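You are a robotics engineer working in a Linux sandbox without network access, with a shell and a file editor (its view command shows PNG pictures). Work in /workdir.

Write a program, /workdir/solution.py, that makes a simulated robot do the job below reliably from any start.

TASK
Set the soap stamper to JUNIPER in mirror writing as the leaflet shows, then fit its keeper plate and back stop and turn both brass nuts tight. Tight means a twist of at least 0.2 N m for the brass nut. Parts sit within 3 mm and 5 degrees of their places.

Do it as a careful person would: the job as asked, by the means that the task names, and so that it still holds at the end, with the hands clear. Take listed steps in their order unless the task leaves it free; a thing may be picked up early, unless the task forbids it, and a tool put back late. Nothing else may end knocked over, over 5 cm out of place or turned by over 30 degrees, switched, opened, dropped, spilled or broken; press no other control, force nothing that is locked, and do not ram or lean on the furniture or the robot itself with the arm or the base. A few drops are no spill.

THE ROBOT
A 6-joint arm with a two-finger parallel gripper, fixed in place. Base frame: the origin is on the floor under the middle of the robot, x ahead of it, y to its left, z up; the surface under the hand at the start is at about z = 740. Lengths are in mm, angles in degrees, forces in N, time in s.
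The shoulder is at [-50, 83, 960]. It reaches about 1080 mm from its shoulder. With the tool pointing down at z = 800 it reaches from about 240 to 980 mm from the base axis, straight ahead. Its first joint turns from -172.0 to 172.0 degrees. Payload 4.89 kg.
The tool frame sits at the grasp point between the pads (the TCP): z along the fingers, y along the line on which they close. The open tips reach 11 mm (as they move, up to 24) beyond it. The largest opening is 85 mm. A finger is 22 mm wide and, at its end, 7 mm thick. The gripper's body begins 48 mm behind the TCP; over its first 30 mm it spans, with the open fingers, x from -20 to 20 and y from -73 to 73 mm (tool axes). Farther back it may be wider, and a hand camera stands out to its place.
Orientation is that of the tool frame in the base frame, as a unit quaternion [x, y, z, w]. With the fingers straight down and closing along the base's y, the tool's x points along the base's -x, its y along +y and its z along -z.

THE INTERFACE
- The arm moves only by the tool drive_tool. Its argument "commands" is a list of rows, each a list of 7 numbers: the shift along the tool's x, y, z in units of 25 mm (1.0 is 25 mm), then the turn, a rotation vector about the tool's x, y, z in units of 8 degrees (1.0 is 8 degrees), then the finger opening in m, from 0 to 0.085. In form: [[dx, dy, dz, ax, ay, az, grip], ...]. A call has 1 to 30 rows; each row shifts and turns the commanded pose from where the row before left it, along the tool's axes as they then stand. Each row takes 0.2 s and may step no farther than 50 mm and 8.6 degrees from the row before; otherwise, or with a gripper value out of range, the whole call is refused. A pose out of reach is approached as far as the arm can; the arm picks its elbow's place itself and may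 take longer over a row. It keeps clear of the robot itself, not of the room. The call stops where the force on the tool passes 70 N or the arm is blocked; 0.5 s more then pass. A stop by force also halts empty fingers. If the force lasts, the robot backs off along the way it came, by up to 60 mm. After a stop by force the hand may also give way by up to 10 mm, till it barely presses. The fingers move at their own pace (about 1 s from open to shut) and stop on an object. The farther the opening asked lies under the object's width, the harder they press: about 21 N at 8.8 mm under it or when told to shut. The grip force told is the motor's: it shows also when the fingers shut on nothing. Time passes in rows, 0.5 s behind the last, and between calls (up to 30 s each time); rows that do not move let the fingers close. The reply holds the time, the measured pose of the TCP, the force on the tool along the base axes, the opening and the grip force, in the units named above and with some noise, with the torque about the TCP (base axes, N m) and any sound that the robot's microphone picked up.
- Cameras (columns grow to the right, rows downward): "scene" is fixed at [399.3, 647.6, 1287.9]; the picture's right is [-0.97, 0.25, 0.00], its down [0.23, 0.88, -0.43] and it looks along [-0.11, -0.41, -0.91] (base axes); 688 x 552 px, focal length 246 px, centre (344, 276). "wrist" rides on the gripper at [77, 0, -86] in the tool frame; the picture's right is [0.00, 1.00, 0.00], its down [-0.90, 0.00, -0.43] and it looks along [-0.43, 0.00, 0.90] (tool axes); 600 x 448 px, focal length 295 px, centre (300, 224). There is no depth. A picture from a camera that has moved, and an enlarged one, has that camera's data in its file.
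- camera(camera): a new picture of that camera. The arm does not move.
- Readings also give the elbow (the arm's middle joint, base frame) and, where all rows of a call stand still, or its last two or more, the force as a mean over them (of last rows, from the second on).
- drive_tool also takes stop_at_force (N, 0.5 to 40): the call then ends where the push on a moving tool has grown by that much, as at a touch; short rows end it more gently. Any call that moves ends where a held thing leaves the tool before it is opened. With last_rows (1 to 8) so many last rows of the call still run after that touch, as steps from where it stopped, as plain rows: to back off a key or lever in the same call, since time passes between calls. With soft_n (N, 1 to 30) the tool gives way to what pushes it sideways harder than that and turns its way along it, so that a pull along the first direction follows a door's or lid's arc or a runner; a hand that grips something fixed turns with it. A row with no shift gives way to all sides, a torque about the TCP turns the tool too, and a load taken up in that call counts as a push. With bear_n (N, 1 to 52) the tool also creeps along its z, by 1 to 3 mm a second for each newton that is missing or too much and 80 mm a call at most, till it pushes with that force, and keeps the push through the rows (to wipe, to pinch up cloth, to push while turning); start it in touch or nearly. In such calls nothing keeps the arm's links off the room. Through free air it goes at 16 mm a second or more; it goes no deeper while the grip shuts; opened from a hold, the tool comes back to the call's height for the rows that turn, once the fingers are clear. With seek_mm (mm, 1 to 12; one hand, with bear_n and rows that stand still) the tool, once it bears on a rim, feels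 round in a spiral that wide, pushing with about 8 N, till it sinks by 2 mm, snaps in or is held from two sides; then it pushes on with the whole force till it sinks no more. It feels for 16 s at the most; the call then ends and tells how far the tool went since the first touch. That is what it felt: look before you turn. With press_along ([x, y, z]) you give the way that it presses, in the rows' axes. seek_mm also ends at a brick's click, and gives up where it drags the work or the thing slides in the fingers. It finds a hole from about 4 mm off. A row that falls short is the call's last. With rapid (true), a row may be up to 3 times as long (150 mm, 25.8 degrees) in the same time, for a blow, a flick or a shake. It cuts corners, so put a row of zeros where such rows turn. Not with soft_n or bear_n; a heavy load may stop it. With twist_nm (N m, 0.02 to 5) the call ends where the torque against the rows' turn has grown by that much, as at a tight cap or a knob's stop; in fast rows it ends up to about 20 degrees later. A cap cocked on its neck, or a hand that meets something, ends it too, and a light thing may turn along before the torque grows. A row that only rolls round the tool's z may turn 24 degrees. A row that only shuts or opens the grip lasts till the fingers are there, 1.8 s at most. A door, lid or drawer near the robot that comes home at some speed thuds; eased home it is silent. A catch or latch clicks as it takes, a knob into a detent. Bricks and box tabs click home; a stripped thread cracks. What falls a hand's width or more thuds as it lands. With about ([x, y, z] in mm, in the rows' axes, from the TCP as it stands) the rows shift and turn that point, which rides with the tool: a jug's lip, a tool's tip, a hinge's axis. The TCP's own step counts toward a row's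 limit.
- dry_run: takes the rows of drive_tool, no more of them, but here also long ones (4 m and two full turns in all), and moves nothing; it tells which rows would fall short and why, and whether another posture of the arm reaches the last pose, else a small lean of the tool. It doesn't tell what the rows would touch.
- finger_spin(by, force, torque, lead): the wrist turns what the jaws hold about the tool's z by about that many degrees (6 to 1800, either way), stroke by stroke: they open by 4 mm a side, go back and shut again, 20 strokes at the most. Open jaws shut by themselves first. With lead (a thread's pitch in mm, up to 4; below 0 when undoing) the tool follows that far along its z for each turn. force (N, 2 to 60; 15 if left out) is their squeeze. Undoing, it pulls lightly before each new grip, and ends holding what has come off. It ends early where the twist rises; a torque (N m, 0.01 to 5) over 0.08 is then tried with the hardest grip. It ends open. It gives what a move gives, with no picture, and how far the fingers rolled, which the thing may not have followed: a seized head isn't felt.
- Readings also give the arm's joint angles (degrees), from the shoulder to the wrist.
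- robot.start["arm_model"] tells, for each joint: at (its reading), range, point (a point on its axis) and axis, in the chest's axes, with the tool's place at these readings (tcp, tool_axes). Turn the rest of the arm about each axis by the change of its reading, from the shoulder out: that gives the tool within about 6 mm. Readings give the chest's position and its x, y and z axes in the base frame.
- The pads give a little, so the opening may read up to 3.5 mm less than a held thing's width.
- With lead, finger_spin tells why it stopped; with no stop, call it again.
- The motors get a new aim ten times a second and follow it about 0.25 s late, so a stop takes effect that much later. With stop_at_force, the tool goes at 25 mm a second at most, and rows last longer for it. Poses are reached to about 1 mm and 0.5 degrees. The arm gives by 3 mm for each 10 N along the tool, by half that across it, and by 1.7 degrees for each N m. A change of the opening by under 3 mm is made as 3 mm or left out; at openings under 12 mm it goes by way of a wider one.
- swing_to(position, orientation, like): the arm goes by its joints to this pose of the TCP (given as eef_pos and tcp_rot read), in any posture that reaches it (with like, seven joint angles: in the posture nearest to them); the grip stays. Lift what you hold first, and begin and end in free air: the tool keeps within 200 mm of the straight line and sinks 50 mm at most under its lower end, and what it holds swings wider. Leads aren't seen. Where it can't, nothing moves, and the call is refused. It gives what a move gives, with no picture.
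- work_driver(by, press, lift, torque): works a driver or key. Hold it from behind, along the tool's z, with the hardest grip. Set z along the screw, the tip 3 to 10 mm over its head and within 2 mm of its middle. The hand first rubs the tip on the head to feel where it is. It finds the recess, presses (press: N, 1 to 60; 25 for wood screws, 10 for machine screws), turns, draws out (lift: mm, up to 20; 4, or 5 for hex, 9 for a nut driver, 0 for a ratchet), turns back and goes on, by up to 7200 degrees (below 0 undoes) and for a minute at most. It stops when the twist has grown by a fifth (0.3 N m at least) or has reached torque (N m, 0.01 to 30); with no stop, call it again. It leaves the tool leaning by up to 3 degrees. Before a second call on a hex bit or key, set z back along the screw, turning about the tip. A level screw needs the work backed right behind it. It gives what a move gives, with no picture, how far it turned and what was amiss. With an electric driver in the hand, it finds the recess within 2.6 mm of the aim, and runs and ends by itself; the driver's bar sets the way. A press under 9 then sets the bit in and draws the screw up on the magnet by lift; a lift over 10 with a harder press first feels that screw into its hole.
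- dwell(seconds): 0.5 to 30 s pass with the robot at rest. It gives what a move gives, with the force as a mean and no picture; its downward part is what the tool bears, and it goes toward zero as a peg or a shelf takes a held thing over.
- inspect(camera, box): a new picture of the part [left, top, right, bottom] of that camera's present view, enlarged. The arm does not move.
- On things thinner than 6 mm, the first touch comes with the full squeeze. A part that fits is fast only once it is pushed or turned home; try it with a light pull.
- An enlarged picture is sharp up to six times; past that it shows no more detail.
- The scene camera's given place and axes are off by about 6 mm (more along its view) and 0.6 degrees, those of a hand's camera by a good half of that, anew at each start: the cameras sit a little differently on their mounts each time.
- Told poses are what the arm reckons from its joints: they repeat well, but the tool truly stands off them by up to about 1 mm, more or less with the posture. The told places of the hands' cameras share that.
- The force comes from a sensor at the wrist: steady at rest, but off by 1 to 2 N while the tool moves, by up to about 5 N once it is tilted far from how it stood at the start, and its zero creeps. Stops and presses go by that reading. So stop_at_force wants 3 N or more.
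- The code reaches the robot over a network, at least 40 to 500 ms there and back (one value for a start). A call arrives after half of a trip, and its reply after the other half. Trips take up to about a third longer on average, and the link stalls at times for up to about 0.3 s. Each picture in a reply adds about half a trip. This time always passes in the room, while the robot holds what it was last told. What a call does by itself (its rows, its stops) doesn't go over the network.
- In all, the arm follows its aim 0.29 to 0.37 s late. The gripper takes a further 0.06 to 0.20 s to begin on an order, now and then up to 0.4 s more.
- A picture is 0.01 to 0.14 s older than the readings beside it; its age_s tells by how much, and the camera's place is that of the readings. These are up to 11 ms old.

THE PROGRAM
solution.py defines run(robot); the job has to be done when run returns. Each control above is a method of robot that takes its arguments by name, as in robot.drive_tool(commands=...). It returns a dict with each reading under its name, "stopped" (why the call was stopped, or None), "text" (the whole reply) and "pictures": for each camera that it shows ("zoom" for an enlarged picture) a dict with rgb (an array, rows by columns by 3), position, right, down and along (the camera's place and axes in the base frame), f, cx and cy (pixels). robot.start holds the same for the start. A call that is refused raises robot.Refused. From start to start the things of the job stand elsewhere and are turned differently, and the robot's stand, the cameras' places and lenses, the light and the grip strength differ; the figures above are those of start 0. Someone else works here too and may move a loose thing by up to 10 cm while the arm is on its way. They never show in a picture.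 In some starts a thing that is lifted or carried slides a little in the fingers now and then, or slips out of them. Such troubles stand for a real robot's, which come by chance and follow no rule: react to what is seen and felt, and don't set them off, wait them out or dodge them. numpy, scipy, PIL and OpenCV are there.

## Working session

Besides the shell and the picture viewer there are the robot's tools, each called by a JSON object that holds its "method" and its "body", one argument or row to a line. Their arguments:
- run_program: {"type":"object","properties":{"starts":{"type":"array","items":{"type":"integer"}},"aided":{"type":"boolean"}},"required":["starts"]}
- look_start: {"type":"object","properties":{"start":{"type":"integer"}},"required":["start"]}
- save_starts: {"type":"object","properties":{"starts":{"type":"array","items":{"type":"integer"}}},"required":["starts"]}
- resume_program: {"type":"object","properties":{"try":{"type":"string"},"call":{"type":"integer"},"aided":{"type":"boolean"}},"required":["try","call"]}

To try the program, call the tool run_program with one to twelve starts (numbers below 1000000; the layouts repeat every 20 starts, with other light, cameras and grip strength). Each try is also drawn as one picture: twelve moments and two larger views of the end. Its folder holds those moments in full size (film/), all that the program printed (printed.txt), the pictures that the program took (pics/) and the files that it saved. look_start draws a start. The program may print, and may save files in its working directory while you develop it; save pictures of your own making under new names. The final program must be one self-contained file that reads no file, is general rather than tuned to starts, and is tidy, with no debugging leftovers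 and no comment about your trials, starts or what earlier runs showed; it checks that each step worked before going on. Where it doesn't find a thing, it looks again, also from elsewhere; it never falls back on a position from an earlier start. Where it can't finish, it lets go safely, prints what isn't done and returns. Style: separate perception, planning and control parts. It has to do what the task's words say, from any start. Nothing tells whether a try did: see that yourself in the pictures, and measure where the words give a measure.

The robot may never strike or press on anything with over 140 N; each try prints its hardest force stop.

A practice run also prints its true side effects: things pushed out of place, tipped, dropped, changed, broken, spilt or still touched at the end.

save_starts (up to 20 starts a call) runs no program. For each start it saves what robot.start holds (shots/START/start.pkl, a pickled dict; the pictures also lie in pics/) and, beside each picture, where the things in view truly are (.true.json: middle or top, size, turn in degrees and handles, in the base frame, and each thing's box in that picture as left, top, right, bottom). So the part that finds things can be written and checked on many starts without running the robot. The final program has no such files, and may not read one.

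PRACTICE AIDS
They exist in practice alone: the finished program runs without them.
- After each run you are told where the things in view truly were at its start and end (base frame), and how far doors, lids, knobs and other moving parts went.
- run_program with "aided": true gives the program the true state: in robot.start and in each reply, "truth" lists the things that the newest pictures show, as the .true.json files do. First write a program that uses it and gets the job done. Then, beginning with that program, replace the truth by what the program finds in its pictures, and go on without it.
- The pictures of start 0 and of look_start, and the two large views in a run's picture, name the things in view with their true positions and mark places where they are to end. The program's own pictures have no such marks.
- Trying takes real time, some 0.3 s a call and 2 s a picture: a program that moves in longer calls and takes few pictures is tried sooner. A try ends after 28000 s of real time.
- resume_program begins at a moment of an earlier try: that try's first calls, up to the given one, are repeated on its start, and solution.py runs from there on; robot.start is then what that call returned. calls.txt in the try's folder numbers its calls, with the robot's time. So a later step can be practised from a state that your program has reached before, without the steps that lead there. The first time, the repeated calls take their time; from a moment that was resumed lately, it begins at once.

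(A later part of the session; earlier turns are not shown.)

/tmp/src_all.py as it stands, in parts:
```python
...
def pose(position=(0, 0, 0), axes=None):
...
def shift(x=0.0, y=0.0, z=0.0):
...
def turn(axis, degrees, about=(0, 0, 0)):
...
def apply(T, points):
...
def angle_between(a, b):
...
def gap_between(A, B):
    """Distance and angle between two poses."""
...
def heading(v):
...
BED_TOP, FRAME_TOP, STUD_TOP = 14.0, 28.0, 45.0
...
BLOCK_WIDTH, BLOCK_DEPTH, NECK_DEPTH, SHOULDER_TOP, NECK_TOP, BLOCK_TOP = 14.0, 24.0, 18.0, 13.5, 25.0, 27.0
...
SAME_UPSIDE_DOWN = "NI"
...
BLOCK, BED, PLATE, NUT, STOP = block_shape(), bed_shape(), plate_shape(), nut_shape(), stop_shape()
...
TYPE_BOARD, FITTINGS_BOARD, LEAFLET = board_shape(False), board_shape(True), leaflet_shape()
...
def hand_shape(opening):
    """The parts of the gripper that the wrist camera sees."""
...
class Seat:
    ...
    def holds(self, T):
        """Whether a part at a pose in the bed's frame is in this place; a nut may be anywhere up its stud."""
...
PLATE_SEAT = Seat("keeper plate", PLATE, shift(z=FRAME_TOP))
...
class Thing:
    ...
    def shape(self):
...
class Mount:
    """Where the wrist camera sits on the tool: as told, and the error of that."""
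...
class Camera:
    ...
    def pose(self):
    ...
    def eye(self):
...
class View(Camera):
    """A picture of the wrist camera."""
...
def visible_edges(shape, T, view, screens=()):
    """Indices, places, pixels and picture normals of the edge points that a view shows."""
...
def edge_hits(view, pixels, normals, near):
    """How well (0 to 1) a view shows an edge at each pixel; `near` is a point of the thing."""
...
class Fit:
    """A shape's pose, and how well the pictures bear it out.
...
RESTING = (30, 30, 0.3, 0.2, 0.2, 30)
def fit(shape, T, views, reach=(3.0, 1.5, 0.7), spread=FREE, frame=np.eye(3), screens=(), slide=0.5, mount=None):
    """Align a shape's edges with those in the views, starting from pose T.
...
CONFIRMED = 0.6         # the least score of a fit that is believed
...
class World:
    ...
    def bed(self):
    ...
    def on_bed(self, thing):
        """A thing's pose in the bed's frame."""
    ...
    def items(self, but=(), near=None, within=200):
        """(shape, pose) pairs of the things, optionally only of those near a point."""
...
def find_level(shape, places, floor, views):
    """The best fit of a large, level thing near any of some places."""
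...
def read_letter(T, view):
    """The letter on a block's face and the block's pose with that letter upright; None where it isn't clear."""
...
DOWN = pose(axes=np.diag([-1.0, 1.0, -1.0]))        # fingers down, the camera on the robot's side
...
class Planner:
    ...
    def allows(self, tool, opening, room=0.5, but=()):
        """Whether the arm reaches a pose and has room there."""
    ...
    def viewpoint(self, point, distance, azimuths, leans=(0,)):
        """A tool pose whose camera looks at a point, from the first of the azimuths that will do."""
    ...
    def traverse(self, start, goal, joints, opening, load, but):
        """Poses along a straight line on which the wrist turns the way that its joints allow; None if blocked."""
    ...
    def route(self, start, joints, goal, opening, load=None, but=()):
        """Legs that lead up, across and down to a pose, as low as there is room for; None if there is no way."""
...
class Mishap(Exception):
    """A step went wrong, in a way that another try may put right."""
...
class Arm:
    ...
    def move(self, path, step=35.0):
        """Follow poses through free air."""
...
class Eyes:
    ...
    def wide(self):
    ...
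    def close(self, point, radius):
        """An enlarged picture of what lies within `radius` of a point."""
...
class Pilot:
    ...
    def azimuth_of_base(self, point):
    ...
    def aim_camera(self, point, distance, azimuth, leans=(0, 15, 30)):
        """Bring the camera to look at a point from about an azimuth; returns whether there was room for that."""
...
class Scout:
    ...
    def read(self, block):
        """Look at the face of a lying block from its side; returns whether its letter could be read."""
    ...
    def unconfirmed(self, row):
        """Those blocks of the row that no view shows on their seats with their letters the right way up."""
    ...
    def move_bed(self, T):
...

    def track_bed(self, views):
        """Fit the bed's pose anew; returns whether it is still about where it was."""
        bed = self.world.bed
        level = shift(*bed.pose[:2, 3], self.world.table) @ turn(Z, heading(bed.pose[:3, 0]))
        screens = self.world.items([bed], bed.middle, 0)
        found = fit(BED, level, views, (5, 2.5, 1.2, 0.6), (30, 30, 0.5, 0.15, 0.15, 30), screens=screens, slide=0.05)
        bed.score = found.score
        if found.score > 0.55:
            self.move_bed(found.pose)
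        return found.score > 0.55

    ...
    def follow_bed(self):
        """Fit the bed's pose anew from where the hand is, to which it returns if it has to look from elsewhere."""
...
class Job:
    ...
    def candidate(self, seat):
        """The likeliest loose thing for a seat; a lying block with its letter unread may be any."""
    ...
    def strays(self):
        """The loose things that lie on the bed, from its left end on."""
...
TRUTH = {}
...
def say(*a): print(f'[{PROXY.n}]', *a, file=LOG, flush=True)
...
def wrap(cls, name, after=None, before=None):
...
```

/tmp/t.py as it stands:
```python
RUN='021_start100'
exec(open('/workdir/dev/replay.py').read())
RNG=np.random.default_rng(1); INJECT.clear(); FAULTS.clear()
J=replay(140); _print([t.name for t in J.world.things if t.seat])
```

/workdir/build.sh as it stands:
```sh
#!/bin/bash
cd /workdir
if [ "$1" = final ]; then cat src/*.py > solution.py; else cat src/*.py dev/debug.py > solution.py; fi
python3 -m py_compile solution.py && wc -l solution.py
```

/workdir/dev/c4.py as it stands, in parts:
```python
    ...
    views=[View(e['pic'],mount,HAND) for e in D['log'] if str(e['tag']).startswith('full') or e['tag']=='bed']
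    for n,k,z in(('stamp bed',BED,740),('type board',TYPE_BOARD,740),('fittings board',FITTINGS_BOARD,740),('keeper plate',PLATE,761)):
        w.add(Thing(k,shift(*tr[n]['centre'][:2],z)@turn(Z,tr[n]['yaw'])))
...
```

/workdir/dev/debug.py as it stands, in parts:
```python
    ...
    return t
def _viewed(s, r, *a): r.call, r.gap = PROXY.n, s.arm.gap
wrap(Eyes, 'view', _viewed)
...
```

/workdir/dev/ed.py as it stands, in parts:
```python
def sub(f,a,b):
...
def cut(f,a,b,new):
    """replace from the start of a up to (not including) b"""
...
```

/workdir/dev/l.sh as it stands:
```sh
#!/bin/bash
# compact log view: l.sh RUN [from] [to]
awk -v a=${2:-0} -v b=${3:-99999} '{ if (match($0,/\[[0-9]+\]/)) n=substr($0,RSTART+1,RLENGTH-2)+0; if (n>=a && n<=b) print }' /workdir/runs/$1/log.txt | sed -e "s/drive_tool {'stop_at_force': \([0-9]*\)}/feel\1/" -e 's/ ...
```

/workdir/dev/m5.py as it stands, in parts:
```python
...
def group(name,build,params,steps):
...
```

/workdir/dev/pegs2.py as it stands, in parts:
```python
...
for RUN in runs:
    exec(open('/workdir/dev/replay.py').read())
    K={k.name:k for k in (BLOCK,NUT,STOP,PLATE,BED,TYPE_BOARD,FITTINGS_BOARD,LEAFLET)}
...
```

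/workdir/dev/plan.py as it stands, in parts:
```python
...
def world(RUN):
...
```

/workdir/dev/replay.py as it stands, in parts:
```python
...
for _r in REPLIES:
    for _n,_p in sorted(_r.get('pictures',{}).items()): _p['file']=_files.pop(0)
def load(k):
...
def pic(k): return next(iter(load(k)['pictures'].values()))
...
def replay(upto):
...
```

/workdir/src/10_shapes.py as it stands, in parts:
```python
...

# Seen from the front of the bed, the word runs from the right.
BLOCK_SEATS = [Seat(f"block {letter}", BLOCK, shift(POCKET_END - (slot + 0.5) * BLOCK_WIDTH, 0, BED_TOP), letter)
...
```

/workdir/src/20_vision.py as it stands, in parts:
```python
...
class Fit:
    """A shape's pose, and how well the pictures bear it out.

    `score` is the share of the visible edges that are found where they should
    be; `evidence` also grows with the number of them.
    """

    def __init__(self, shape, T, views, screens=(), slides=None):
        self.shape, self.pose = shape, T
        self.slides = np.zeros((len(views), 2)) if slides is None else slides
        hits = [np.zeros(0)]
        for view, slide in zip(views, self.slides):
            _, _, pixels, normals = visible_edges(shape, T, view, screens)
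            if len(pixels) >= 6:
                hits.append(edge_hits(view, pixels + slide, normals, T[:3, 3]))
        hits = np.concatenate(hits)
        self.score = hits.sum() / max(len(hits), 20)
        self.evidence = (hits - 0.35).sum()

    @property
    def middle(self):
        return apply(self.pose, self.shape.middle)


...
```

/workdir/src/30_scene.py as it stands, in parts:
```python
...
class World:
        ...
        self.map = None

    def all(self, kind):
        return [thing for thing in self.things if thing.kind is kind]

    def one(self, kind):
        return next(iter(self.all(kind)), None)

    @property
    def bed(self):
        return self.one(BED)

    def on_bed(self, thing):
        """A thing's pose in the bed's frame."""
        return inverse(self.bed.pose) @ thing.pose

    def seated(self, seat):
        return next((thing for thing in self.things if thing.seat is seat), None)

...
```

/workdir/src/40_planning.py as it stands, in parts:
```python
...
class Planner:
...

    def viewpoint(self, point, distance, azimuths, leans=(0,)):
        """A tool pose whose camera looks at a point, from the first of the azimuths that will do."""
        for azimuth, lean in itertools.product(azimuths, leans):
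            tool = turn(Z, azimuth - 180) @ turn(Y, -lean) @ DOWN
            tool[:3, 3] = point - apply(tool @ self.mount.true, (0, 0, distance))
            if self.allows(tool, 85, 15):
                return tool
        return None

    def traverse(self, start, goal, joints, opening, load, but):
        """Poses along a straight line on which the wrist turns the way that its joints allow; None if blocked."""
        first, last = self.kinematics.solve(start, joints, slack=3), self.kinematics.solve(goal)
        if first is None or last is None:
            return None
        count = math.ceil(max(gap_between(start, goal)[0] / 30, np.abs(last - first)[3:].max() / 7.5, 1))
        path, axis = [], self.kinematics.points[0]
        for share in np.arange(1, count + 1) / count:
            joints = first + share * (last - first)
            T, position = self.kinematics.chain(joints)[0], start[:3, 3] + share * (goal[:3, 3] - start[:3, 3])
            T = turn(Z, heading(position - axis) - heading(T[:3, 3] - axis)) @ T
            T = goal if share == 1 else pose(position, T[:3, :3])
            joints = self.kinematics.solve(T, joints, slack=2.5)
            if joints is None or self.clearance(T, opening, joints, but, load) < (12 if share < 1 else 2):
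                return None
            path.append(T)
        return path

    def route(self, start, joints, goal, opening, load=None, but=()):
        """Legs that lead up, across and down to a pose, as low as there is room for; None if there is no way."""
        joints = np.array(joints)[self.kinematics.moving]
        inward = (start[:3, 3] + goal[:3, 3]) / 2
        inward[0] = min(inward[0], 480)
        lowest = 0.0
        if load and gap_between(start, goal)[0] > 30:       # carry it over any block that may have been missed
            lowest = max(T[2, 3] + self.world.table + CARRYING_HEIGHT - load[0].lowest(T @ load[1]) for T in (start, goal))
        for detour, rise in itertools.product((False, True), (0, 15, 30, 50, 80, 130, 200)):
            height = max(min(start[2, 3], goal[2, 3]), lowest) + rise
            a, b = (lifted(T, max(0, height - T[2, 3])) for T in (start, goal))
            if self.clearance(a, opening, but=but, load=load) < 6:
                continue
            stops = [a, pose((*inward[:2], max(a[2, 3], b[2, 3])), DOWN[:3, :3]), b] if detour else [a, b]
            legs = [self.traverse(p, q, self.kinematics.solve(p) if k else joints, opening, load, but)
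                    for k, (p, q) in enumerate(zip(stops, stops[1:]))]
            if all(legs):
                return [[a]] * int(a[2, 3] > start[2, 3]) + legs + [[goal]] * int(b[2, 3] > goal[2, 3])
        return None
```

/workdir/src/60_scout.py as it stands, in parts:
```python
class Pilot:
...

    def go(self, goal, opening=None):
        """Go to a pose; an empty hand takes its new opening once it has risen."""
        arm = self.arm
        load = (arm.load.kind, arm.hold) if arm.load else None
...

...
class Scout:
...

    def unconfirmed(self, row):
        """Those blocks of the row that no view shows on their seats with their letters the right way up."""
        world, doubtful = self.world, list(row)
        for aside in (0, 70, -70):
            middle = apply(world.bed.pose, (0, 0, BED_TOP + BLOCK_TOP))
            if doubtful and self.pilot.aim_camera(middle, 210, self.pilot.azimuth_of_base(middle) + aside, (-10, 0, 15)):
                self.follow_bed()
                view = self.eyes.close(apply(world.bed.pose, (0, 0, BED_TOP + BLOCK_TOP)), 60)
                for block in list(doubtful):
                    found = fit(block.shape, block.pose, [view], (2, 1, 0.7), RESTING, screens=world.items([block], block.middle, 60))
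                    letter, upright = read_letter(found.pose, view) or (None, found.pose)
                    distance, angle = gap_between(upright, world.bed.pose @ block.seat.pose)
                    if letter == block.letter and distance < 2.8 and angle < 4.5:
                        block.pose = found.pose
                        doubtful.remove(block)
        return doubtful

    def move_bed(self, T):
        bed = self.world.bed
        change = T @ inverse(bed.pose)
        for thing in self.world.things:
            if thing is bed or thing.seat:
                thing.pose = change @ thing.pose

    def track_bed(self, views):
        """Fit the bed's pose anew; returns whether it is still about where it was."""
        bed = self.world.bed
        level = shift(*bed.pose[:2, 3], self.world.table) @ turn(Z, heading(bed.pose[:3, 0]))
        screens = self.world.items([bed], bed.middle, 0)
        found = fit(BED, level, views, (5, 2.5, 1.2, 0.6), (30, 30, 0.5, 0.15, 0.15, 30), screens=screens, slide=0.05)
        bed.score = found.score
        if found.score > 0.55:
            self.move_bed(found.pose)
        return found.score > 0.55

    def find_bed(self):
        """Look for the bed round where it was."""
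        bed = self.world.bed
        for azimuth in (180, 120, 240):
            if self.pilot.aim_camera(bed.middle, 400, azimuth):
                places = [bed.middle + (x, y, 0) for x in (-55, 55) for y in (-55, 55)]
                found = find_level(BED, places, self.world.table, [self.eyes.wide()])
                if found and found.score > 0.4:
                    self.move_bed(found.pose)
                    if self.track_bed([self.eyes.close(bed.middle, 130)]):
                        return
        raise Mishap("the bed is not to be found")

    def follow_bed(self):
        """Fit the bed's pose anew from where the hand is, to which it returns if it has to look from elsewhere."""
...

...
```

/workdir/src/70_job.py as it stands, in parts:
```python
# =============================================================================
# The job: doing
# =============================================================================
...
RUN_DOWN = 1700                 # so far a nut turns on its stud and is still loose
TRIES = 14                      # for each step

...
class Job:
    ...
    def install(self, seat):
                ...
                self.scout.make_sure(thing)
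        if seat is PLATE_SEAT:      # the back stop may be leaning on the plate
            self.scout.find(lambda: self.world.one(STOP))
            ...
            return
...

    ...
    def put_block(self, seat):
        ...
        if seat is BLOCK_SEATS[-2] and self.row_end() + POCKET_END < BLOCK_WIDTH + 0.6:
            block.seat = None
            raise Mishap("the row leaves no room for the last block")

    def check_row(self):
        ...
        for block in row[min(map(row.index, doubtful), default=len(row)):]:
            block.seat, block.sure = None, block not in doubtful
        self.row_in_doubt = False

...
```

View /tmp/a.png

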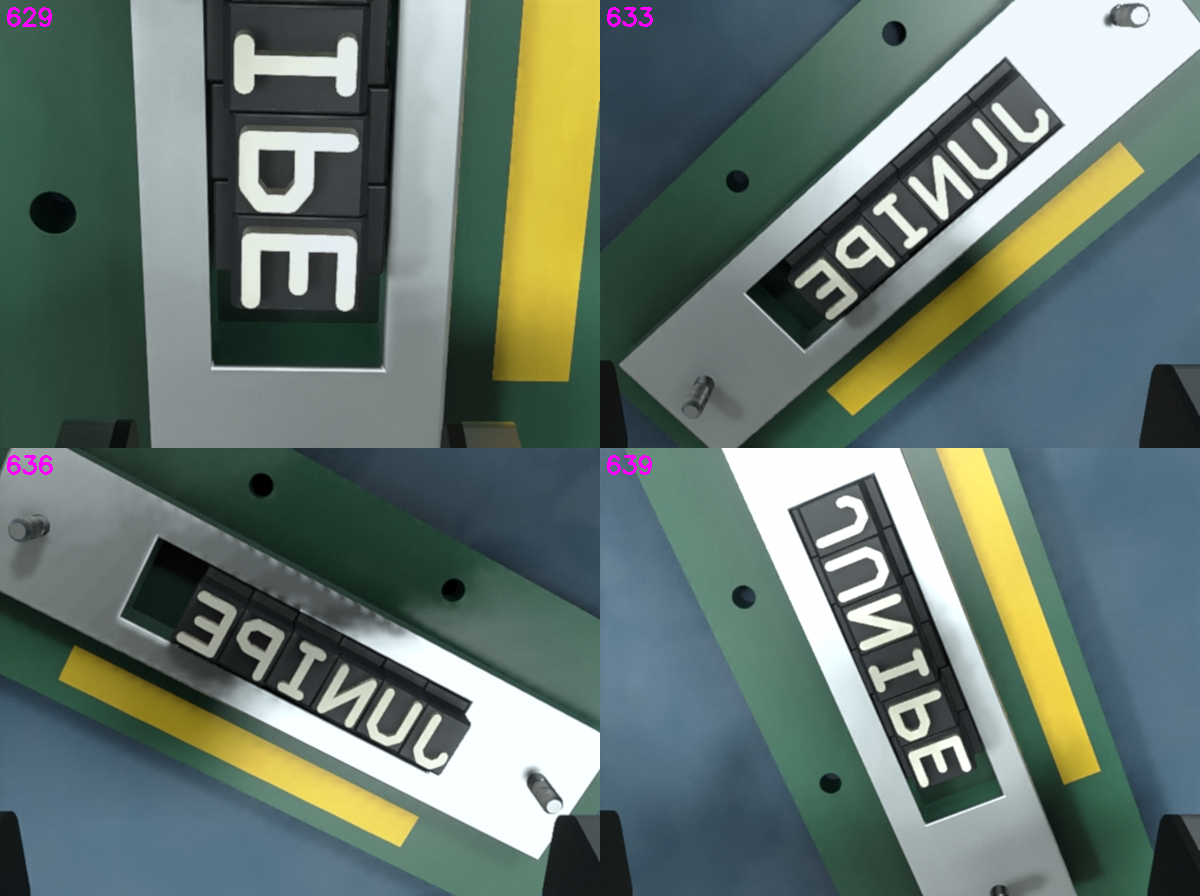

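```bash
cd /workdir && cat > dev/bedcases.py <<'EOF'
import sys
RUN=sys.argv[1]; OLD=True; UP=int(sys.argv[2])
exec(open('/workdir/dev/replay.py').read())
RNG = np.random.default_rng(int(np.sum(load(0)['pictures']['wrist']['rgb'], dtype=np.int64)))
OUT=[]
def rec(s,views):
    OUT.append(dict(things=[(x.kind.name,x.pose.copy(),x.letter,bool(x.seat),x is s.arm.load) for x in s.world.things],table=s.world.table,calls=[v.call for v in views],gaps=[v.gap for v in views],told=views[0].mount.told,error=views[0].mount.error.copy(),truth=TRUTH.get('stamp bed')))
wrap(Scout,'track_bed',before=rec)
print=lambda *a,**k:None
J=replay(UP)
R=J.world.bed.pose[:3,:3]; _print(RUN,len(OUT),'orthonormality error',np.abs(R.T@R-np.eye(3)).max())
pickle.dump(OUT,open(f'/workdir/runs/{RUN}/bed.pkl','wb'))
EOF
export OMP_NUM_THREADS=1 OPENBLAS_NUM_THREADS=1
(for r in "023_start154 640" "023_start143 560" "023_start150 290" "023_start147 500"; do python3 dev/bedcases.py $r; done) & (for r in "023_start140 600" "023_start141 600" "023_start152 800"; do python3 dev/bedcases.py $r; done); wait
```

```text
023_start140 31 orthonormality error 1.875717558186274e-05
023_start154 41 orthonormality error 0.058446522125392364
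023_start141 37 orthonormality error 0.0033348907128543104
023_start143 31 orthonormality error 2.2719498985912523e-05
023_start150 7 orthonormality error 1.3988810110276972e-13
023_start147 31 orthonormality error 5.48019203194805e-06
023_start152 35 orthonormality error 0.0008533798802976555
```

```bash
cd /workdir && cat > dev/beddir.py <<'EOF'
import sys,glob,pickle
for f in sorted(glob.glob('/workdir/runs/023*/bed.pkl')):
    RUN=f.split('/')[-2]
    exec(open('/workdir/dev/replay.py').read())
    K={k.name:k for k in (BLOCK,NUT,STOP,PLATE,BED,TYPE_BOARD,FITTINGS_BOARD,LEAFLET)}
    def groups(found,views,screens):
        H=[];A=[]
        for v,s in zip(views,found.slides):
            i,_,px,nm=visible_edges(BED,found.pose,v,screens)
            if len(i)>=6: H.append(edge_hits(v,px+s,nm,found.pose[:3,3])); A.append(np.abs(BED.tangents[i,0])>0.9)
        H=np.concatenate(H);A=np.concatenate(A)
        return found.score,H[A].mean(),H[~A].mean(),(~A).sum()
    good=[];bad=[]
    for c in pickle.load(open(f,'rb'))[:36]:
        m=Mount(c['told']); m.error=c['error']
        views=[View(pic(k),m,[(hand_shape(g),np.eye(4))]) for k,g in zip(c['calls'],c['gaps'])]
        B=[T for n,T,*_ in c['things'] if n=='bed'][0]
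        if np.linalg.norm((B[:3,3]-c['truth']['centre'])[:2])>4 or abs((heading(B[:3,0])-c['truth']['yaw']+180)%360-180)>2: continue
        screens=[(K[n],T) for n,T,l,s,h in c['things'] if s or h]
        level=shift(*B[:2,3],c['table'])@turn(Z,heading(B[:3,0]))
        for dx in (0,9,-13,30):
            found=fit(BED,level@shift(dx),views,(5, 2.5, 1.2, 0.6), (30, 30, 0.5, 0.15, 0.15, 30), screens=screens, slide=0.05)
            (good if gap_between(found.pose,level)[0]<2.5 else bad).append(groups(found,views,screens))
    good=np.array(good);bad=np.array(bad)
    _print(RUN,len(good),'good min',good.min(0),'med',np.median(good,0),'| bad',len(bad),'max',bad.max(0))
EOF
python3 dev/beddir.py
```

```text
023_start140 29 good min [ 0.66  0.62  0.72 10.  ] med [  0.89   0.9    0.89 100.  ] | bad 87 max [  0.8    0.92   0.47 240.  ]
023_start141 36 good min [ 0.67  0.76  0.37 36.  ] med [  0.9    0.9    0.89 121.  ] | bad 92 max [  0.81   0.91   0.45 241.  ]
023_start143 27 good min [ 0.85  0.84  0.79 56.  ] med [  0.87   0.87   0.89 118.  ] | bad 73 max [  0.75   0.89   0.46 192.  ]
023_start147 37 good min [ 0.74  0.72  0.7  40.  ] med [  0.84   0.87   0.83 111.  ] | bad 83 max [  0.77   0.88   0.36 187.  ]
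023_start150 4 good min [  0.88   0.88   0.83 140.  ] med [  0.89   0.91   0.87 173.5 ] | bad 12 max [  0.71   0.89   0.29 188.  ]
023_start152 36 good min [ 0.65  0.61  0.78 35.  ] med [  0.9    0.91   0.91 107.  ] | bad 92 max [  0.81   0.95   0.54 206.  ]
023_start154 43 good min [ 0.83  0.83  0.71 82.  ] med [  0.89   0.91   0.86 128.  ] | bad 85 max [  0.79   0.89   0.37 194.  ]
```

```bash
cd /workdir && cat > /tmp/e3.py <<'EOF'
exec(open('/workdir/dev/ed.py').read())
cut('20','''    `score` is the share''','''    @property
    def middle(self):''','''    `score` is the share of the visible edges that are found where they should
    be; `evidence` also grows with the number of them. `least` is the lower of the
    shares of the lengthwise edges and of the rest: a fit that has slid along a
    long thing keeps much of its score, but not of that.
    """

    def __init__(self, shape, T, views, screens=(), slides=None):
        self.shape, self.pose = shape, T
        self.slides = np.zeros((len(views), 2)) if slides is None else slides
        hits, lengthwise = np.zeros(0), np.zeros(0, bool)
        for view, slide in zip(views, self.slides):
            index, _, pixels, normals = visible_edges(shape, T, view, screens)
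            if len(pixels) >= 6:
                hits = np.r_[hits, edge_hits(view, pixels + slide, normals, T[:3, 3])]
                lengthwise = np.r_[lengthwise, np.abs(shape.tangents[index, 0]) > 0.9]
        self.score = hits.sum() / max(len(hits), 20)
        self.evidence = (hits - 0.35).sum()
        self.least = min((hits[group].sum() + 4 * self.score) / (group.sum() + 4) for group in (lengthwise, ~lengthwise))

''')
cut('60','''    def move_bed(self, T):''','''    def follow_bed(self):''','''    def move_bed(self, T):
        bed = self.world.bed
        for thing in self.world.things:
            if thing.seat:
                thing.pose = T @ self.world.on_bed(thing)
        bed.pose = T

    def track_bed(self, views):
        """Fit the bed's pose anew; returns whether it is still about where it was."""
        bed = self.world.bed
        level = shift(*bed.pose[:2, 3], self.world.table) @ turn(Z, heading(bed.pose[:3, 0]))
        screens = [(thing.kind, thing.pose) for thing in self.world.things if thing.seat or thing is self.arm.load]
        found = fit(BED, level, views, (5, 2.5, 1.2, 0.6), (30, 30, 0.5, 0.15, 0.15, 30), screens=screens, slide=0.05)
        bed.score = found.least
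        if found.least > CONFIRMED:
            self.move_bed(found.pose)
        return found.least > CONFIRMED

    def find_bed(self):
        """Look for the bed round where it was; it is taken not to have been turned right round."""
        bed = self.world.bed
        places, forward = [bed.middle + (x, y, 0) for x in (-55, 55) for y in (-55, 55)], bed.pose[:3, 0]
        for azimuth in (180, 120, 240, 60, 300):
            if self.pilot.aim_camera(bed.middle, 400, azimuth):
                found = find_level(BED, places, self.world.table, [self.eyes.wide()])
                if found and found.score > 0.4:
                    self.move_bed(found.pose @ turn(Z, 0 if found.pose[:3, 0] @ forward > 0 else 180))
                    if self.track_bed([self.eyes.close(bed.middle, 130)]):
                        return
        raise Mishap("the bed is not to be found")

''')
cut('60','''    def unconfirmed(self, row):''','''    def move_bed(self, T):''','''    def unconfirmed(self, row):
        """Those blocks of the row that no view shows on their seats with their letters the right way up.

        Each block takes the letter and the pose that are read from it; one that cannot be read is no longer sure.
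        """
        world, doubtful, read = self.world, list(row), []
        for aside in (0, 70, -70):
            middle = apply(world.bed.pose, (0, 0, BED_TOP + BLOCK_TOP))
            if doubtful and self.pilot.aim_camera(middle, 210, self.pilot.azimuth_of_base(middle) + aside, (-10, 0, 15)):
                self.follow_bed()
                view = self.eyes.close(apply(world.bed.pose, (0, 0, BED_TOP + BLOCK_TOP)), 60)
                for block in list(doubtful):
                    found = fit(block.shape, block.pose, [view], (2, 1, 0.7), RESTING, screens=world.items([block], block.middle, 60))
                    if reading := read_letter(found.pose, view):
                        block.letter, block.pose = reading
                        read.append(block)
                        if block.seat.holds(world.on_bed(block), block.letter):
                            doubtful.remove(block)
        for block in row:
            block.sure = block in read
        return doubtful

''')
EOF
python3 /tmp/e3.py; dev/l.sh 023_start145 1075 1090; dev/l.sh 023_start145 1540 1556;  dev/l.sh 023_start150 1012 1025; grep -n "holds(" src/*.py
```

```text
[1075] examine [709. -39. 761.] -> None
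[1079] examine [ 805. -318. 752.] -> None
[1083] examine [ 844. -318. 752.] -> None
[1087] examine [657. 6. 761.] -> None
>>> [1087] Mishap: there is no free way for the arm
[1087] look_over [ 629. -192. 751.] (180, 1)
[1541] examine [ 613. -188. 761.] -> None
[1545] examine [ 847. -317. 752.] -> None
[1549] examine [708. -40. 761.] -> None
[1553] examine [ 819. -120. 752.] -> None
>>> [1553] Mishap: there is no free way for the arm
[1554] look_over [ 629. -192. 751.] (180, 1)
[1013] examine [1030. 463. 752.] -> None
[1017] examine [1030. 443. 752.] -> None
[1017] examine [1030. 540. 752.] -> None
[1017] examine [1030. 564. 752.] -> None
[1017] examine [1030. 389. 752.] -> None
[1021] examine [877. 581. 752.] -> None
[1023] examine [970. 356. 752.] -> None
[1023] look_over [ 690. -129. 750.] (230, 2)
>>> [1023] Mishap: there is no free way for the arm
src/10_shapes.py:252:    def holds(self, T):
src/60_scout.py:271:                        if block.seat.holds(world.on_bed(block), block.letter):
src/70_job.py:200:                if thing.sure and not thing.seat and not self.world.seated(seat) and seat.holds(self.world.on_bed(thing)):
src/70_job.py:235:        if not seat.holds(world.on_bed(thing)):
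```

```bash
cd /workdir && cat > /tmp/e4.py <<'EOF'
exec(open('/workdir/dev/ed.py').read())
cut('10','''    def holds(self, T):''','''# Seen from the front of the bed''','''    def holds(self, T, letter):
        """Whether a part at a pose in the bed's frame is in this place; a nut may be anywhere up its stud."""
        if self.kind is NUT:
            return np.linalg.norm((T - self.pose)[:2, 3]) < 2.8 and T[2, 3] < STUD_TOP + 1.5 and angle_between(T[:3, 2], Z) < 8
        gaps = [gap_between(T @ turn(Z, a), self.pose) for a in ((0, 180) if letter in (None, *SAME_UPSIDE_DOWN) else (0,))]
        return letter == self.letter and any(distance < 2.8 and angle < 4.5 for distance, angle in gaps)


''')
sub('30','''    def seated(self, seat):''','''    def sits(self, thing, seat):
        return seat.holds(self.on_bed(thing), thing.letter)

    def seated(self, seat):''')
sub('60','if block.seat.holds(world.on_bed(block), block.letter):','if world.sits(block, block.seat):')
sub('70','and seat.holds(self.world.on_bed(thing)):','and self.world.sits(thing, seat):')
sub('70','if not seat.holds(world.on_bed(thing)):','if not world.sits(thing, seat):')
sub('70','''            block.seat, block.sure = None, block not in doubtful
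''','''            block.seat = None
''')
sub('70','''        if seat is PLATE_SEAT:      # the back''','''        if not self.candidate(seat) and any(map(self.hand.turn_up, self.strays())):     # they may hide it
            return
        if seat is PLATE_SEAT:      # the back''')
sub('70','TRIES = 14 ','TRIES = 20 ')
cut('60','''    def go(self, goal, opening=None):''','''# =============================================================================
# The job: looking''','''    def try_to_go(self, goal, opening=None):
        """Go to a pose if there is a free way; an empty hand takes its new opening once it has risen."""
        arm = self.arm
        load = (arm.load.kind, arm.hold) if arm.load else None
        legs = self.planner.route(arm.pose, arm.joints, goal, max(arm.gap, opening or 0), load, [arm.load])
        for leg in legs:
            rising = len(leg) == 1 < len(legs) and leg[0][2, 3] > arm.pose[2, 3]
            if opening is not None and not rising:
                arm.opening = opening
            arm.move(leg, 25 if arm.load else 40)
        return bool(legs)

    def go(self, goal, opening=None):
        if not self.try_to_go(goal, opening):
            raise Mishap("there is no free way for the arm")

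    def aim_camera(self, point, distance, azimuth, leans=(0, 15, 30)):
        """Bring the camera to look at a point from about an azimuth; returns whether there was room for that."""
        azimuths = [azimuth + change for change in (0, 20, -20, 45, -45, 75, -75)]
        goals = itertools.islice(self.planner.viewpoints(point, distance, azimuths, leans), 4)
        return any(self.try_to_go(goal, None if self.arm.load else 85) for goal in goals)


''')
cut('40','''    def viewpoint(self''','''    def traverse(''','''    def viewpoints(self, point, distance, azimuths, leans):
        """Free tool poses whose camera looks at a point from one of the azimuths."""
        for azimuth, lean in itertools.product(azimuths, leans):
            tool = turn(Z, azimuth - 180) @ turn(Y, -lean) @ DOWN
            tool[:3, 3] = point - apply(tool @ self.mount.true, (0, 0, distance))
            if self.allows(tool, 85, 15):
                yield tool

''')
sub('40','''as low as there is room for; None if there is no way."""''','''as low as there is room for; none if there is no way."""''')
sub('40','''[[goal]] * int(b[2, 3] > goal[2, 3])
        return None''','''[[goal]] * int(b[2, 3] > goal[2, 3])
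        return []''')
# debug: log `least` of the tracking fits
sub('debug','''def _viewed(''','''_fit = fit
def fit(shape, *a, **k):
    r = _fit(shape, *a, **k)
    who = __import__('sys')._getframe(1).f_code.co_name
    if who == 'track' and shape in (PLATE, STOP): say('    least', shape.name, f'{r.score:.2f} {r.least:.2f}')
    if who == 'track_load': LOADFITS.append(r)
    return r
LOADFITS = []
def _ll(s, r, *a, **k):
    f = next((f for f in LOADFITS if f.score == s.arm.load.score), None); LOADFITS.clear()
    if f: say('    loadleast', s.arm.load.kind.name, f'{f.score:.2f} {f.least:.2f}')
wrap(Scout, 'track_load', _ll)
def _viewed(''')
EOF
python3 /tmp/e4.py && ./build.sh && python3 /tmp/t.py | tail -1; grep -n "viewpoint(\|\.route(" dev/*.py src/*.py
```

```text
2459 solution.py
['block J']
src/60_scout.py:14:        legs = self.planner.route(arm.pose, arm.joints, goal, max(arm.gap, opening or 0), load, [arm.load])
```

{"method": "run_program", "body": {
  "starts": [143,145,150,154,146,148,149,151],
  "aided": true
}}

```text
start 143: the program ran to its end; ended at 1500 s after 688 calls; force stops 0; side effects: none; picture: runs/024_start143/film.png
truly, at the start (base frame, mm): stamp bed middle [614.0, 139.0, 762.0], turned 18.0 degrees; letter j block middle [632.0, 529.0, 754.0], turned 104.0 degrees; letter u block middle [589.0, 475.0, 763.0], turned -162.0 degrees; letter n block middle [664.0, 347.0, 763.0], turned 25.0 degrees; letter i block middle [671.0, 423.0, 763.0], turned 161.0 degrees; letter p block middle [585.0, 387.0, 763.0], turned -82.0 degrees; letter e block middle [676.0, 472.0, 763.0], turned 153.0 degrees; letter r block middle [566.0, 332.0, 754.0], turned -76.0 degrees; keeper plate middle [590.0, -131.0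, 764.0], turned -95.0 degrees; back stop middle [670.0, -138.0, 776.0], turned -95.0 degrees; brass nut middle [635.0, -231.0, 758.0], turned -85.0 degrees; brass nut middle [650.0, -292.0, 749.0], turned -18.0 degrees; fittings board middle [630.0, -135.0, 750.0], turned -95.0 degrees; soap stamper leaflet middle [876.0, 97.0, 873.0], turned -90.0 degrees
truly, at the end (base frame, mm): stamp bed middle [614.0, 139.0, 762.0], turned 18.0 degrees; letter j block middle [654.0, 152.0, 768.0], turned 18.0 degrees; letter u block middle [641.0, 148.0, 768.0], turned 18.0 degrees; letter n block middle [628.0, 143.0, 768.0], turned 18.0 degrees; letter i block middle [614.0, 139.0, 768.0], turned -162.0 degrees; letter p block middle [601.0, 135.0, 768.0], turned 18.0 degrees; letter e block middle [587.0, 130.0, 768.0], turned 18.0 degrees; letter r block middle [573.0, 126.0, 768.0], turned 18.0 degrees; keeper plate middle [614.0, 139.0, 771.0], turned -162.0 degrees; back stop middle [602.0, 174.0, 769.0], turned -162.0 degrees; brass nut middle [538.0, 114.0, 783.0], turned -93.0 degrees; brass nut middle [690.0, 164.0, 783.0], turned -20.0 degrees; letter a block middle [615.0, 298.0, 763.0], turned -90.0 degrees; fittings board middle [630.0, -135.0, 750.0], turned -95.0 degrees; type board middle [650.0, 390.0, 744.0], turned -90.0 degrees
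Mishap: there is no free way for the arm
The stamper is set and its nuts are tight.

start 145: the program ran to its end; ended at 915 s after 391 calls; force stops 0; side effects: none; picture: runs/024_start145/film.png
truly, at the start (base frame, mm): stamp bed middle [573.0, 153.0, 762.0], turned -143.0 degrees; letter j block middle [659.0, 373.0, 763.0], turned -99.0 degrees; letter u block middle [660.0, 546.0, 763.0], turned -59.0 degrees; letter n block middle [671.0, 339.0, 763.0], turned -88.0 degrees; letter i block middle [646.0, 429.0, 763.0], turned 21.0 degrees; letter p block middle [564.0, 491.0, 747.0], turned 172.0 degrees; letter e block middle [768.0, 514.0, 754.0], turned 76.0 degrees; letter r block middle [560.0, 366.0, 747.0], turned 153.0 degrees; keeper plate middle [600.0, -105.0, 764.0], turned -101.0 degrees; back stop middle [679.0, -120.0, 776.0], turned -101.0 degrees; brass nut middle [697.0, -25.0, 758.0], turned 79.0 degrees; brass nut middle [637.0, -209.0, 758.0], turned -155.0 degrees; fittings board middle [639.0, -113.0, 750.0], turned -101.0 degrees; face cloth middle [611.0, -407.0, 760.0], its own corners [[631.0, -333.0, 745.0], [555.0, -396.0, 743.0], [589.0, -550.0, 743.0], [707.0, -346.0, 745.0]], 35% lying open; soap stamper leaflet middle [874.0, 107.0, 873.0], turned -95.0 degrees
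truly, at the end (base frame, mm): stamp bed middle [565.0, 169.0, 762.0], turned -132.0 degrees; letter j block middle [537.0, 138.0, 768.0], turned -132.0 degrees; letter u block middle [546.0, 148.0, 768.0], turned -132.0 degrees; letter n block middle [556.0, 158.0, 768.0], turned 48.0 degrees; letter i block middle [565.0, 169.0, 768.0], turned 48.0 degrees; letter p block middle [575.0, 179.0, 768.0], turned -132.0 degrees; letter e block middle [584.0, 189.0, 768.0], turned -132.0 degrees; letter r block middle [594.0, 200.0, 768.0], turned -132.0 degrees; keeper plate middle [566.0, 169.0, 771.0], turned -133.0 degrees; back stop middle [593.0, 145.0, 769.0], turned -133.0 degrees; brass nut middle [512.0, 110.0, 783.0], turned 63.0 degrees; brass nut middle [619.0, 228.0, 783.0], turned -141.0 degrees; letter a block middle [615.0, 348.0, 763.0], turned -90.0 degrees; letter l block middle [615.0, 486.0, 763.0], turned -90.0 degrees; type board middle [650.0, 440.0, 744.0], turned -90.0 degrees; letter t block middle [685.0, 440.0, 763.0], turned -90.0 degrees
The stamper is set and its nuts are tight.

start 150: the program ran to its end; ended at 1187 s after 533 calls; force stops 0; side effects: none; picture: runs/024_start150/film.png
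truly, at the start (base frame, mm): stamp bed middle [603.0, 226.0, 762.0], turned -82.0 degrees; letter j block middle [650.0, 632.0, 747.0], turned -116.0 degrees; letter n block middle [743.0, 452.0, 763.0], turned 91.0 degrees; letter i block middle [602.0, 396.0, 752.0], turned 106.0 degrees; letter p block middle [637.0, 574.0, 763.0], turned 107.0 degrees; letter e block middle [741.0, 521.0, 763.0], turned 98.0 degrees; letter r block middle [611.0, 477.0, 754.0], turned -91.0 degrees; keeper plate middle [660.0, -50.0, 764.0], turned -90.0 degrees; back stop middle [705.0, -33.0, 763.0], turned 90.0 degrees; brass nut middle [740.0, 47.0, 758.0], turned 90.0 degrees; brass nut middle [709.0, -192.0, 749.0], turned 90.0 degrees; letter a block middle [665.0, 398.0, 763.0], turned -90.0 degrees; letter l block middle [665.0, 536.0, 763.0], turned -90.0 degrees; type board middle [700.0, 490.0, 744.0], turned -90.0 degrees; letter t block middle [735.0, 490.0, 763.0], turned -90.0 degrees
truly, at the end (base frame, mm): stamp bed middle [603.0, 226.0, 762.0], turned -82.0 degrees; letter i block middle [603.0, 225.0, 768.0], turned -82.0 degrees; letter p block middle [600.0, 239.0, 768.0], turned -82.0 degrees; letter e block middle [599.0, 253.0, 768.0], turned -82.0 degrees; letter r block middle [597.0, 267.0, 768.0], turned -82.0 degrees; keeper plate middle [602.0, 226.0, 771.0], turned 98.0 degrees; back stop middle [640.0, 232.0, 769.0], turned -82.0 degrees; brass nut middle [614.0, 147.0, 783.0], turned 81.0 degrees; brass nut middle [591.0, 305.0, 783.0], turned 114.0 degrees; letter a block middle [665.0, 398.0, 763.0], turned -90.0 degrees; letter l block middle [665.0, 536.0, 763.0], turned -90.0 degrees; type board middle [700.0, 490.0, 744.0],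 turned -90.0 degrees; letter t block middle [735.0, 490.0, 763.0], turned -90.0 degrees
Mishap: the block R did not go in
Mishap: the back stop is the other way round
The stamper is set and its nuts are tight.

start 154: the program ran to its end; ended at 1554 s after 651 calls; force stops 0; side effects: none; picture: runs/024_start154/film.png
truly, at the start (base frame, mm): stamp bed middle [545.0, 232.0, 762.0], turned 158.0 degrees; letter j block middle [500.0, 562.0, 747.0], turned -65.0 degrees; letter u block middle [554.0, 462.0, 763.0], turned -89.0 degrees; letter n block middle [541.0, 428.0, 763.0], turned 89.0 degrees; letter i block middle [596.0, 484.0, 763.0], turned -18.0 degrees; letter p block middle [633.0, 531.0, 763.0], turned -31.0 degrees; letter e block middle [510.0, 477.0, 757.0], turned 101.0 degrees; letter r block middle [545.0, 632.0, 754.0], turned 65.0 degrees; keeper plate middle [560.0, -50.0, 764.0], turned -90.0 degrees; back stop middle [641.0, -24.0, 776.0], turned 151.0 degrees; brass nut middle [640.0, 47.0, 758.0], turned 90.0 degrees; brass nut middle [491.0, -229.0, 749.0], turned -156.0 degrees; letter a block middle [562.0, 387.0, 763.0], turned -90.0 degrees; letter l block middle [561.0, 525.0, 763.0], turned -90.0 degrees
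truly, at the end (base frame, mm): stamp bed middle [545.0, 232.0, 762.0], turned 158.0 degrees; letter j block middle [505.0, 248.0, 768.0], turned 158.0 degrees; letter u block middle [518.0, 243.0, 768.0], turned 158.0 degrees; letter n block middle [531.0, 237.0, 768.0], turned -22.0 degrees; letter i block middle [544.0, 232.0, 768.0], turned -22.0 degrees; letter p block middle [557.0, 227.0, 768.0], turned 158.0 degrees; letter e block middle [571.0, 222.0, 768.0], turned 158.0 degrees; letter r block middle [584.0, 217.0, 768.0], turned 159.0 degrees; keeper plate middle [546.0, 232.0, 771.0], turned -22.0 degrees; back stop middle [531.0, 198.0, 769.0], turned 158.0 degrees; brass nut middle [471.0, 262.0, 783.0], turned 113.0 degrees; brass nut middle [619.0, 202.0, 783.0], turned -138.0 degrees; letter a block middle [563.0, 387.0, 763.0], turned -90.0 degrees; fittings board middle [600.0, -50.0, 750.0], turned -90.0 degrees; type board middle [597.0, 479.0, 744.0], turned -90.0 degrees; letter t block middle [632.0, 480.0, 763.0], turned -90.0 degrees
The stamper is set and its nuts are tight.

start 146: the program ran to its end; ended at 3180 s after 1377 calls; force stops 0; side effects: none; picture: runs/024_start146/film.png
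truly, at the start (base frame, mm): stamp bed middle [562.0, 152.0, 762.0], turned 163.0 degrees; letter j block middle [682.0, 425.0, 763.0], turned 55.0 degrees; letter u block middle [613.0, 527.0, 754.0], turned -79.0 degrees; letter n block middle [564.0, 464.0, 747.0], turned 0.0 degrees; letter i block middle [561.0, 372.0, 754.0], turned 105.0 degrees; letter p block middle [660.0, 502.0, 763.0], turned 150.0 degrees; letter e block middle [675.0, 314.0, 763.0], turned -176.0 degrees; letter r block middle [609.0, 348.0, 763.0], turned 74.0 degrees; keeper plate middle [610.0, -150.0, 764.0], turned -90.0 degrees; back stop middle [562.0, -193.0, 765.0], turned -90.0 degrees; brass nut middle [690.0, -53.0, 758.0], turned 90.0 degrees; brass nut middle [690.0, -247.0, 758.0], turned 90.0 degrees; letter a block middle [619.0, 292.0, 763.0], turned -92.0 degrees; letter l block middle [624.0, 430.0, 763.0], turned -92.0 degrees; letter t block middle [692.0, 381.0, 763.0], turned -92.0 degrees; type board middle [657.0, 382.0, 744.0], turned -92.0 degrees
truly, at the end (base frame, mm): stamp bed middle [563.0, 155.0, 762.0], turned 161.0 degrees; letter j block middle [523.0, 169.0, 768.0], turned 161.0 degrees; letter u block middle [536.0, 164.0, 768.0], turned 161.0 degrees; letter n block middle [549.0, 160.0, 768.0], turned 161.0 degrees; letter i block middle [562.0, 155.0, 768.0], turned 161.0 degrees; letter p block middle [576.0, 151.0, 768.0], turned 161.0 degrees; letter e block middle [589.0, 146.0, 768.0], turned 161.0 degrees; letter r block middle [604.0, 141.0, 768.0], turned 161.0 degrees; keeper plate middle [563.0, 155.0, 771.0], turned -19.0 degrees; back stop middle [551.0, 120.0, 769.0], turned -19.0 degrees; brass nut middle [488.0, 181.0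, 783.0], turned 110.0 degrees; brass nut middle [639.0, 129.0, 783.0], turned 89.0 degrees; letter a block middle [619.0, 292.0, 763.0], turned -92.0 degrees; type board middle [657.0, 382.0, 744.0], turned -92.0 degrees; letter l block middle [624.0, 430.0, 763.0], turned -92.0 degrees; letter t block middle [692.0, 381.0, 763.0], turned -92.0 degrees
Mishap: the block P is not where it was
Mishap: the block R did not go in
Mishap: the back stop slipped from the fingers
Mishap: the back stop is the other way round
The stamper is set and its nuts are tight.

start 148: the program ran to its end; ended at 1514 s after 641 calls; force stops 0; side effects: none; picture: runs/024_start148/film.png
truly, at the start (base frame, mm): stamp bed middle [685.0, 311.0, 762.0], turned -169.0 degrees; letter j block middle [700.0, 680.0, 754.0], turned -65.0 degrees; letter u block middle [697.0, 562.0, 763.0], turned 6.0 degrees; letter n block middle [743.0, 476.0, 763.0], turned 65.0 degrees; letter i block middle [639.0, 681.0, 754.0], turned -110.0 degrees; letter p block middle [598.0, 615.0, 747.0], turned 18.0 degrees; letter e block middle [619.0, 501.0, 754.0], turned 175.0 degrees; letter r block middle [595.0, 441.0, 747.0], turned -122.0 degrees; keeper plate middle [650.0, 18.0, 764.0], turned -100.0 degrees; back stop middle [695.0, -13.0, 774.0], turned -89.0 degrees; brass nut middle [722.0, 105.0, 758.0], turned 114.0 degrees; brass nut middle [697.0, -139.0, 753.0], turned 173.0 degrees; fittings board middle [689.0, 11.0, 750.0], turned -100.0 degrees; face cloth middle [661.0, -307.0, 760.0], its own corners [[681.0, -233.0, 745.0], [605.0, -296.0, 743.0], [639.0, -450.0, 743.0], [757.0, -246.0, 745.0]], 35% lying open
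truly, at the end (base frame, mm): stamp bed middle [685.0, 311.0, 762.0], turned -169.0 degrees; letter j block middle [643.0, 302.0, 768.0], turned -169.0 degrees; letter u block middle [657.0, 305.0, 768.0], turned -169.0 degrees; letter n block middle [671.0, 308.0, 768.0], turned 11.0 degrees; letter i block middle [685.0, 311.0, 768.0], turned -169.0 degrees; letter p block middle [698.0, 313.0, 768.0], turned -169.0 degrees; letter e block middle [712.0, 316.0, 768.0], turned -169.0 degrees; letter r block middle [727.0, 318.0, 768.0], turned -169.0 degrees; keeper plate middle [685.0, 311.0, 771.0], turned -169.0 degrees; back stop middle [693.0, 275.0, 769.0], turned 11.0 degrees; brass nut middle [607.0, 295.0, 783.0], turned 152.0 degrees; brass nut middle [764.0, 326.0, 783.0], turned 58.0 degrees; letter a block middle [665.0, 448.0, 763.0], turned -90.0 degrees; letter l block middle [665.0, 586.0, 763.0], turned -90.0 degrees; type board middle [700.0, 540.0, 744.0], turned -90.0 degrees
Mishap: there is no free way for the arm
Mishap: the block U slipped from the fingers
Mishap: the back stop slipped from the fingers
Mishap: the back stop is the other way round
Mishap: the back stop slipped from the fingers
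Mishap: the back stop slipped from the fingers
The stamper is set and its nuts are tight.

start 149: the program ran to its end; ended at 1274 s after 584 calls; force stops 0; side effects: none; picture: runs/024_start149/film.png
truly, at the start (base frame, mm): stamp bed middle [542.0, 259.0, 762.0], turned 21.0 degrees; letter j block middle [511.0, 613.0, 754.0], turned 66.0 degrees; letter u block middle [587.0, 648.0, 752.0], turned -166.0 degrees; letter n block middle [512.0, 456.0, 747.0], turned -176.0 degrees; letter i block middle [511.0, 550.0, 754.0], turned 10.0 degrees; letter p block middle [608.0, 570.0, 763.0], turned 24.0 degrees; letter e block middle [645.0, 605.0, 763.0], turned -14.0 degrees; letter r block middle [503.0, 490.0, 752.0], turned -95.0 degrees; keeper plate middle [560.0, -50.0, 764.0], turned -90.0 degrees; back stop middle [604.0, -3.0, 774.0], turned -93.0 degrees; brass nut middle [640.0, 47.0, 758.0], turned 90.0 degrees; brass nut middle [603.0, -180.0, 750.0], turned 55.0 degrees; fittings board middle [600.0, -50.0, 750.0], turned -90.0 degrees; soap stamper leaflet middle [819.0, 273.0, 873.0], turned -89.0 degrees; letter a block middle [565.0, 398.0, 763.0], turned -90.0 degrees
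truly, at the end (base frame, mm): stamp bed middle [542.0, 259.0, 762.0], turned 21.0 degrees; letter j block middle [582.0, 275.0, 768.0], turned 21.0 degrees; letter u block middle [569.0, 269.0, 768.0], turned 21.0 degrees; letter n block middle [556.0, 264.0, 768.0], turned -159.0 degrees; letter i block middle [543.0, 259.0, 768.0], turned 21.0 degrees; letter p block middle [530.0, 254.0, 768.0], turned 21.0 degrees; letter e block middle [517.0, 249.0, 768.0], turned 21.0 degrees; letter r block middle [504.0, 244.0, 768.0], turned 21.0 degrees; keeper plate middle [542.0, 259.0, 771.0], turned 21.0 degrees; back stop middle [528.0, 293.0, 769.0], turned 21.0 degrees; brass nut middle [617.0, 288.0, 783.0], turned 113.0 degrees; brass nut middle [468.0, 230.0, 783.0], turned 86.0 degrees; letter a block middle [565.0, 398.0, 763.0], turned -90.0 degrees; type board middle [600.0, 490.0, 744.0], turned -90.0 degrees; letter t block middle [635.0, 490.0, 763.0], turned -90.0 degrees; letter l block middle [565.0, 536.0, 763.0], turned -90.0 degrees
Mishap: the block U slipped from the fingers
Mishap: the block N slipped from the fingers
Mishap: the block N slipped from the fingers
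Mishap: the fingers met something at the block P
Mishap: the nut slipped from the fingers
Mishap: the back stop slipped from the fingers
Mishap: the back stop is the other way round
The stamper is set and its nuts are tight.

start 151: the program ran to its end; ended at 1755 s after 953 calls; force stops 0; side effects: none; picture: runs/024_start151/film.png
truly, at the start (base frame, mm): stamp bed middle [624.0, 164.0, 762.0], turned -40.0 degrees; letter j block middle [691.0, 522.0, 763.0], turned -141.0 degrees; letter u block middle [735.0, 580.0, 754.0], turned 5.0 degrees; letter n block middle [721.0, 467.0, 763.0], turned -85.0 degrees; letter i block middle [641.0, 375.0, 763.0], turned 72.0 degrees; letter p block middle [637.0, 538.0, 763.0], turned 33.0 degrees; letter e block middle [599.0, 469.0, 752.0], turned 69.0 degrees; letter r block middle [695.0, 368.0, 763.0], turned -47.0 degrees; keeper plate middle [660.0, -100.0, 764.0], turned -90.0 degrees; back stop middle [740.0, -100.0, 776.0], turned -90.0 degrees; brass nut middle [717.0, 6.0, 758.0], turned 99.0 degrees; brass nut middle [743.0, -241.0, 749.0], turned -87.0 degrees; letter a block middle [671.0, 334.0, 763.0], turned -87.0 degrees; letter l block middle [665.0, 472.0, 763.0], turned -87.0 degrees; type board middle [702.0, 428.0, 744.0], turned -87.0 degrees; letter t block middle [737.0, 429.0, 763.0], turned -87.0 degrees
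truly, at the end (base frame, mm): stamp bed middle [624.0, 164.0, 762.0], turned -40.0 degrees; letter j block middle [656.0, 136.0, 768.0], turned -40.0 degrees; letter u block middle [646.0, 145.0, 768.0], turned -40.0 degrees; letter n block middle [635.0, 154.0, 768.0], turned -40.0 degrees; letter i block middle [624.0, 163.0, 768.0], turned 140.0 degrees; letter p block middle [613.0, 172.0, 768.0], turned -40.0 degrees; letter e block middle [603.0, 181.0, 768.0], turned -40.0 degrees; letter r block middle [592.0, 190.0, 768.0], turned -40.0 degrees; keeper plate middle [623.0, 164.0, 771.0], turned -40.0 degrees; back stop middle [647.0, 192.0, 769.0], turned -40.0 degrees; brass nut middle [685.0, 112.0, 783.0], turned 95.0 degrees; brass nut middle [562.0, 216.0, 783.0], turned -11.0 degrees; letter a block middle [671.0, 334.0, 763.0], turned -87.0 degrees; letter l block middle [665.0, 472.0, 763.0], turned -87.0 degrees; type board middle [702.0, 428.0, 744.0], turned -87.0 degrees
Mishap: the block E slipped from the fingers
Mishap: the block E slipped from the fingers
Mishap: the block E slipped from the fingers
Mishap: the fingers missed the block R
Mishap: the block U slipped from the fingers
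Mishap: the block N slipped from the fingers
Mishap: the keeper plate slipped from the fingers
Mishap: the keeper plate slipped from the fingers
Mishap: the keeper plate slipped from the fingers
Mishap: the keeper plate slipped from the fingers
Mishap: the keeper plate slipped from the fingers
Mishap: the nut slipped from the fingers
Mishap: the back stop slipped from the fingers
The stamper is set and its nuts are tight.
```

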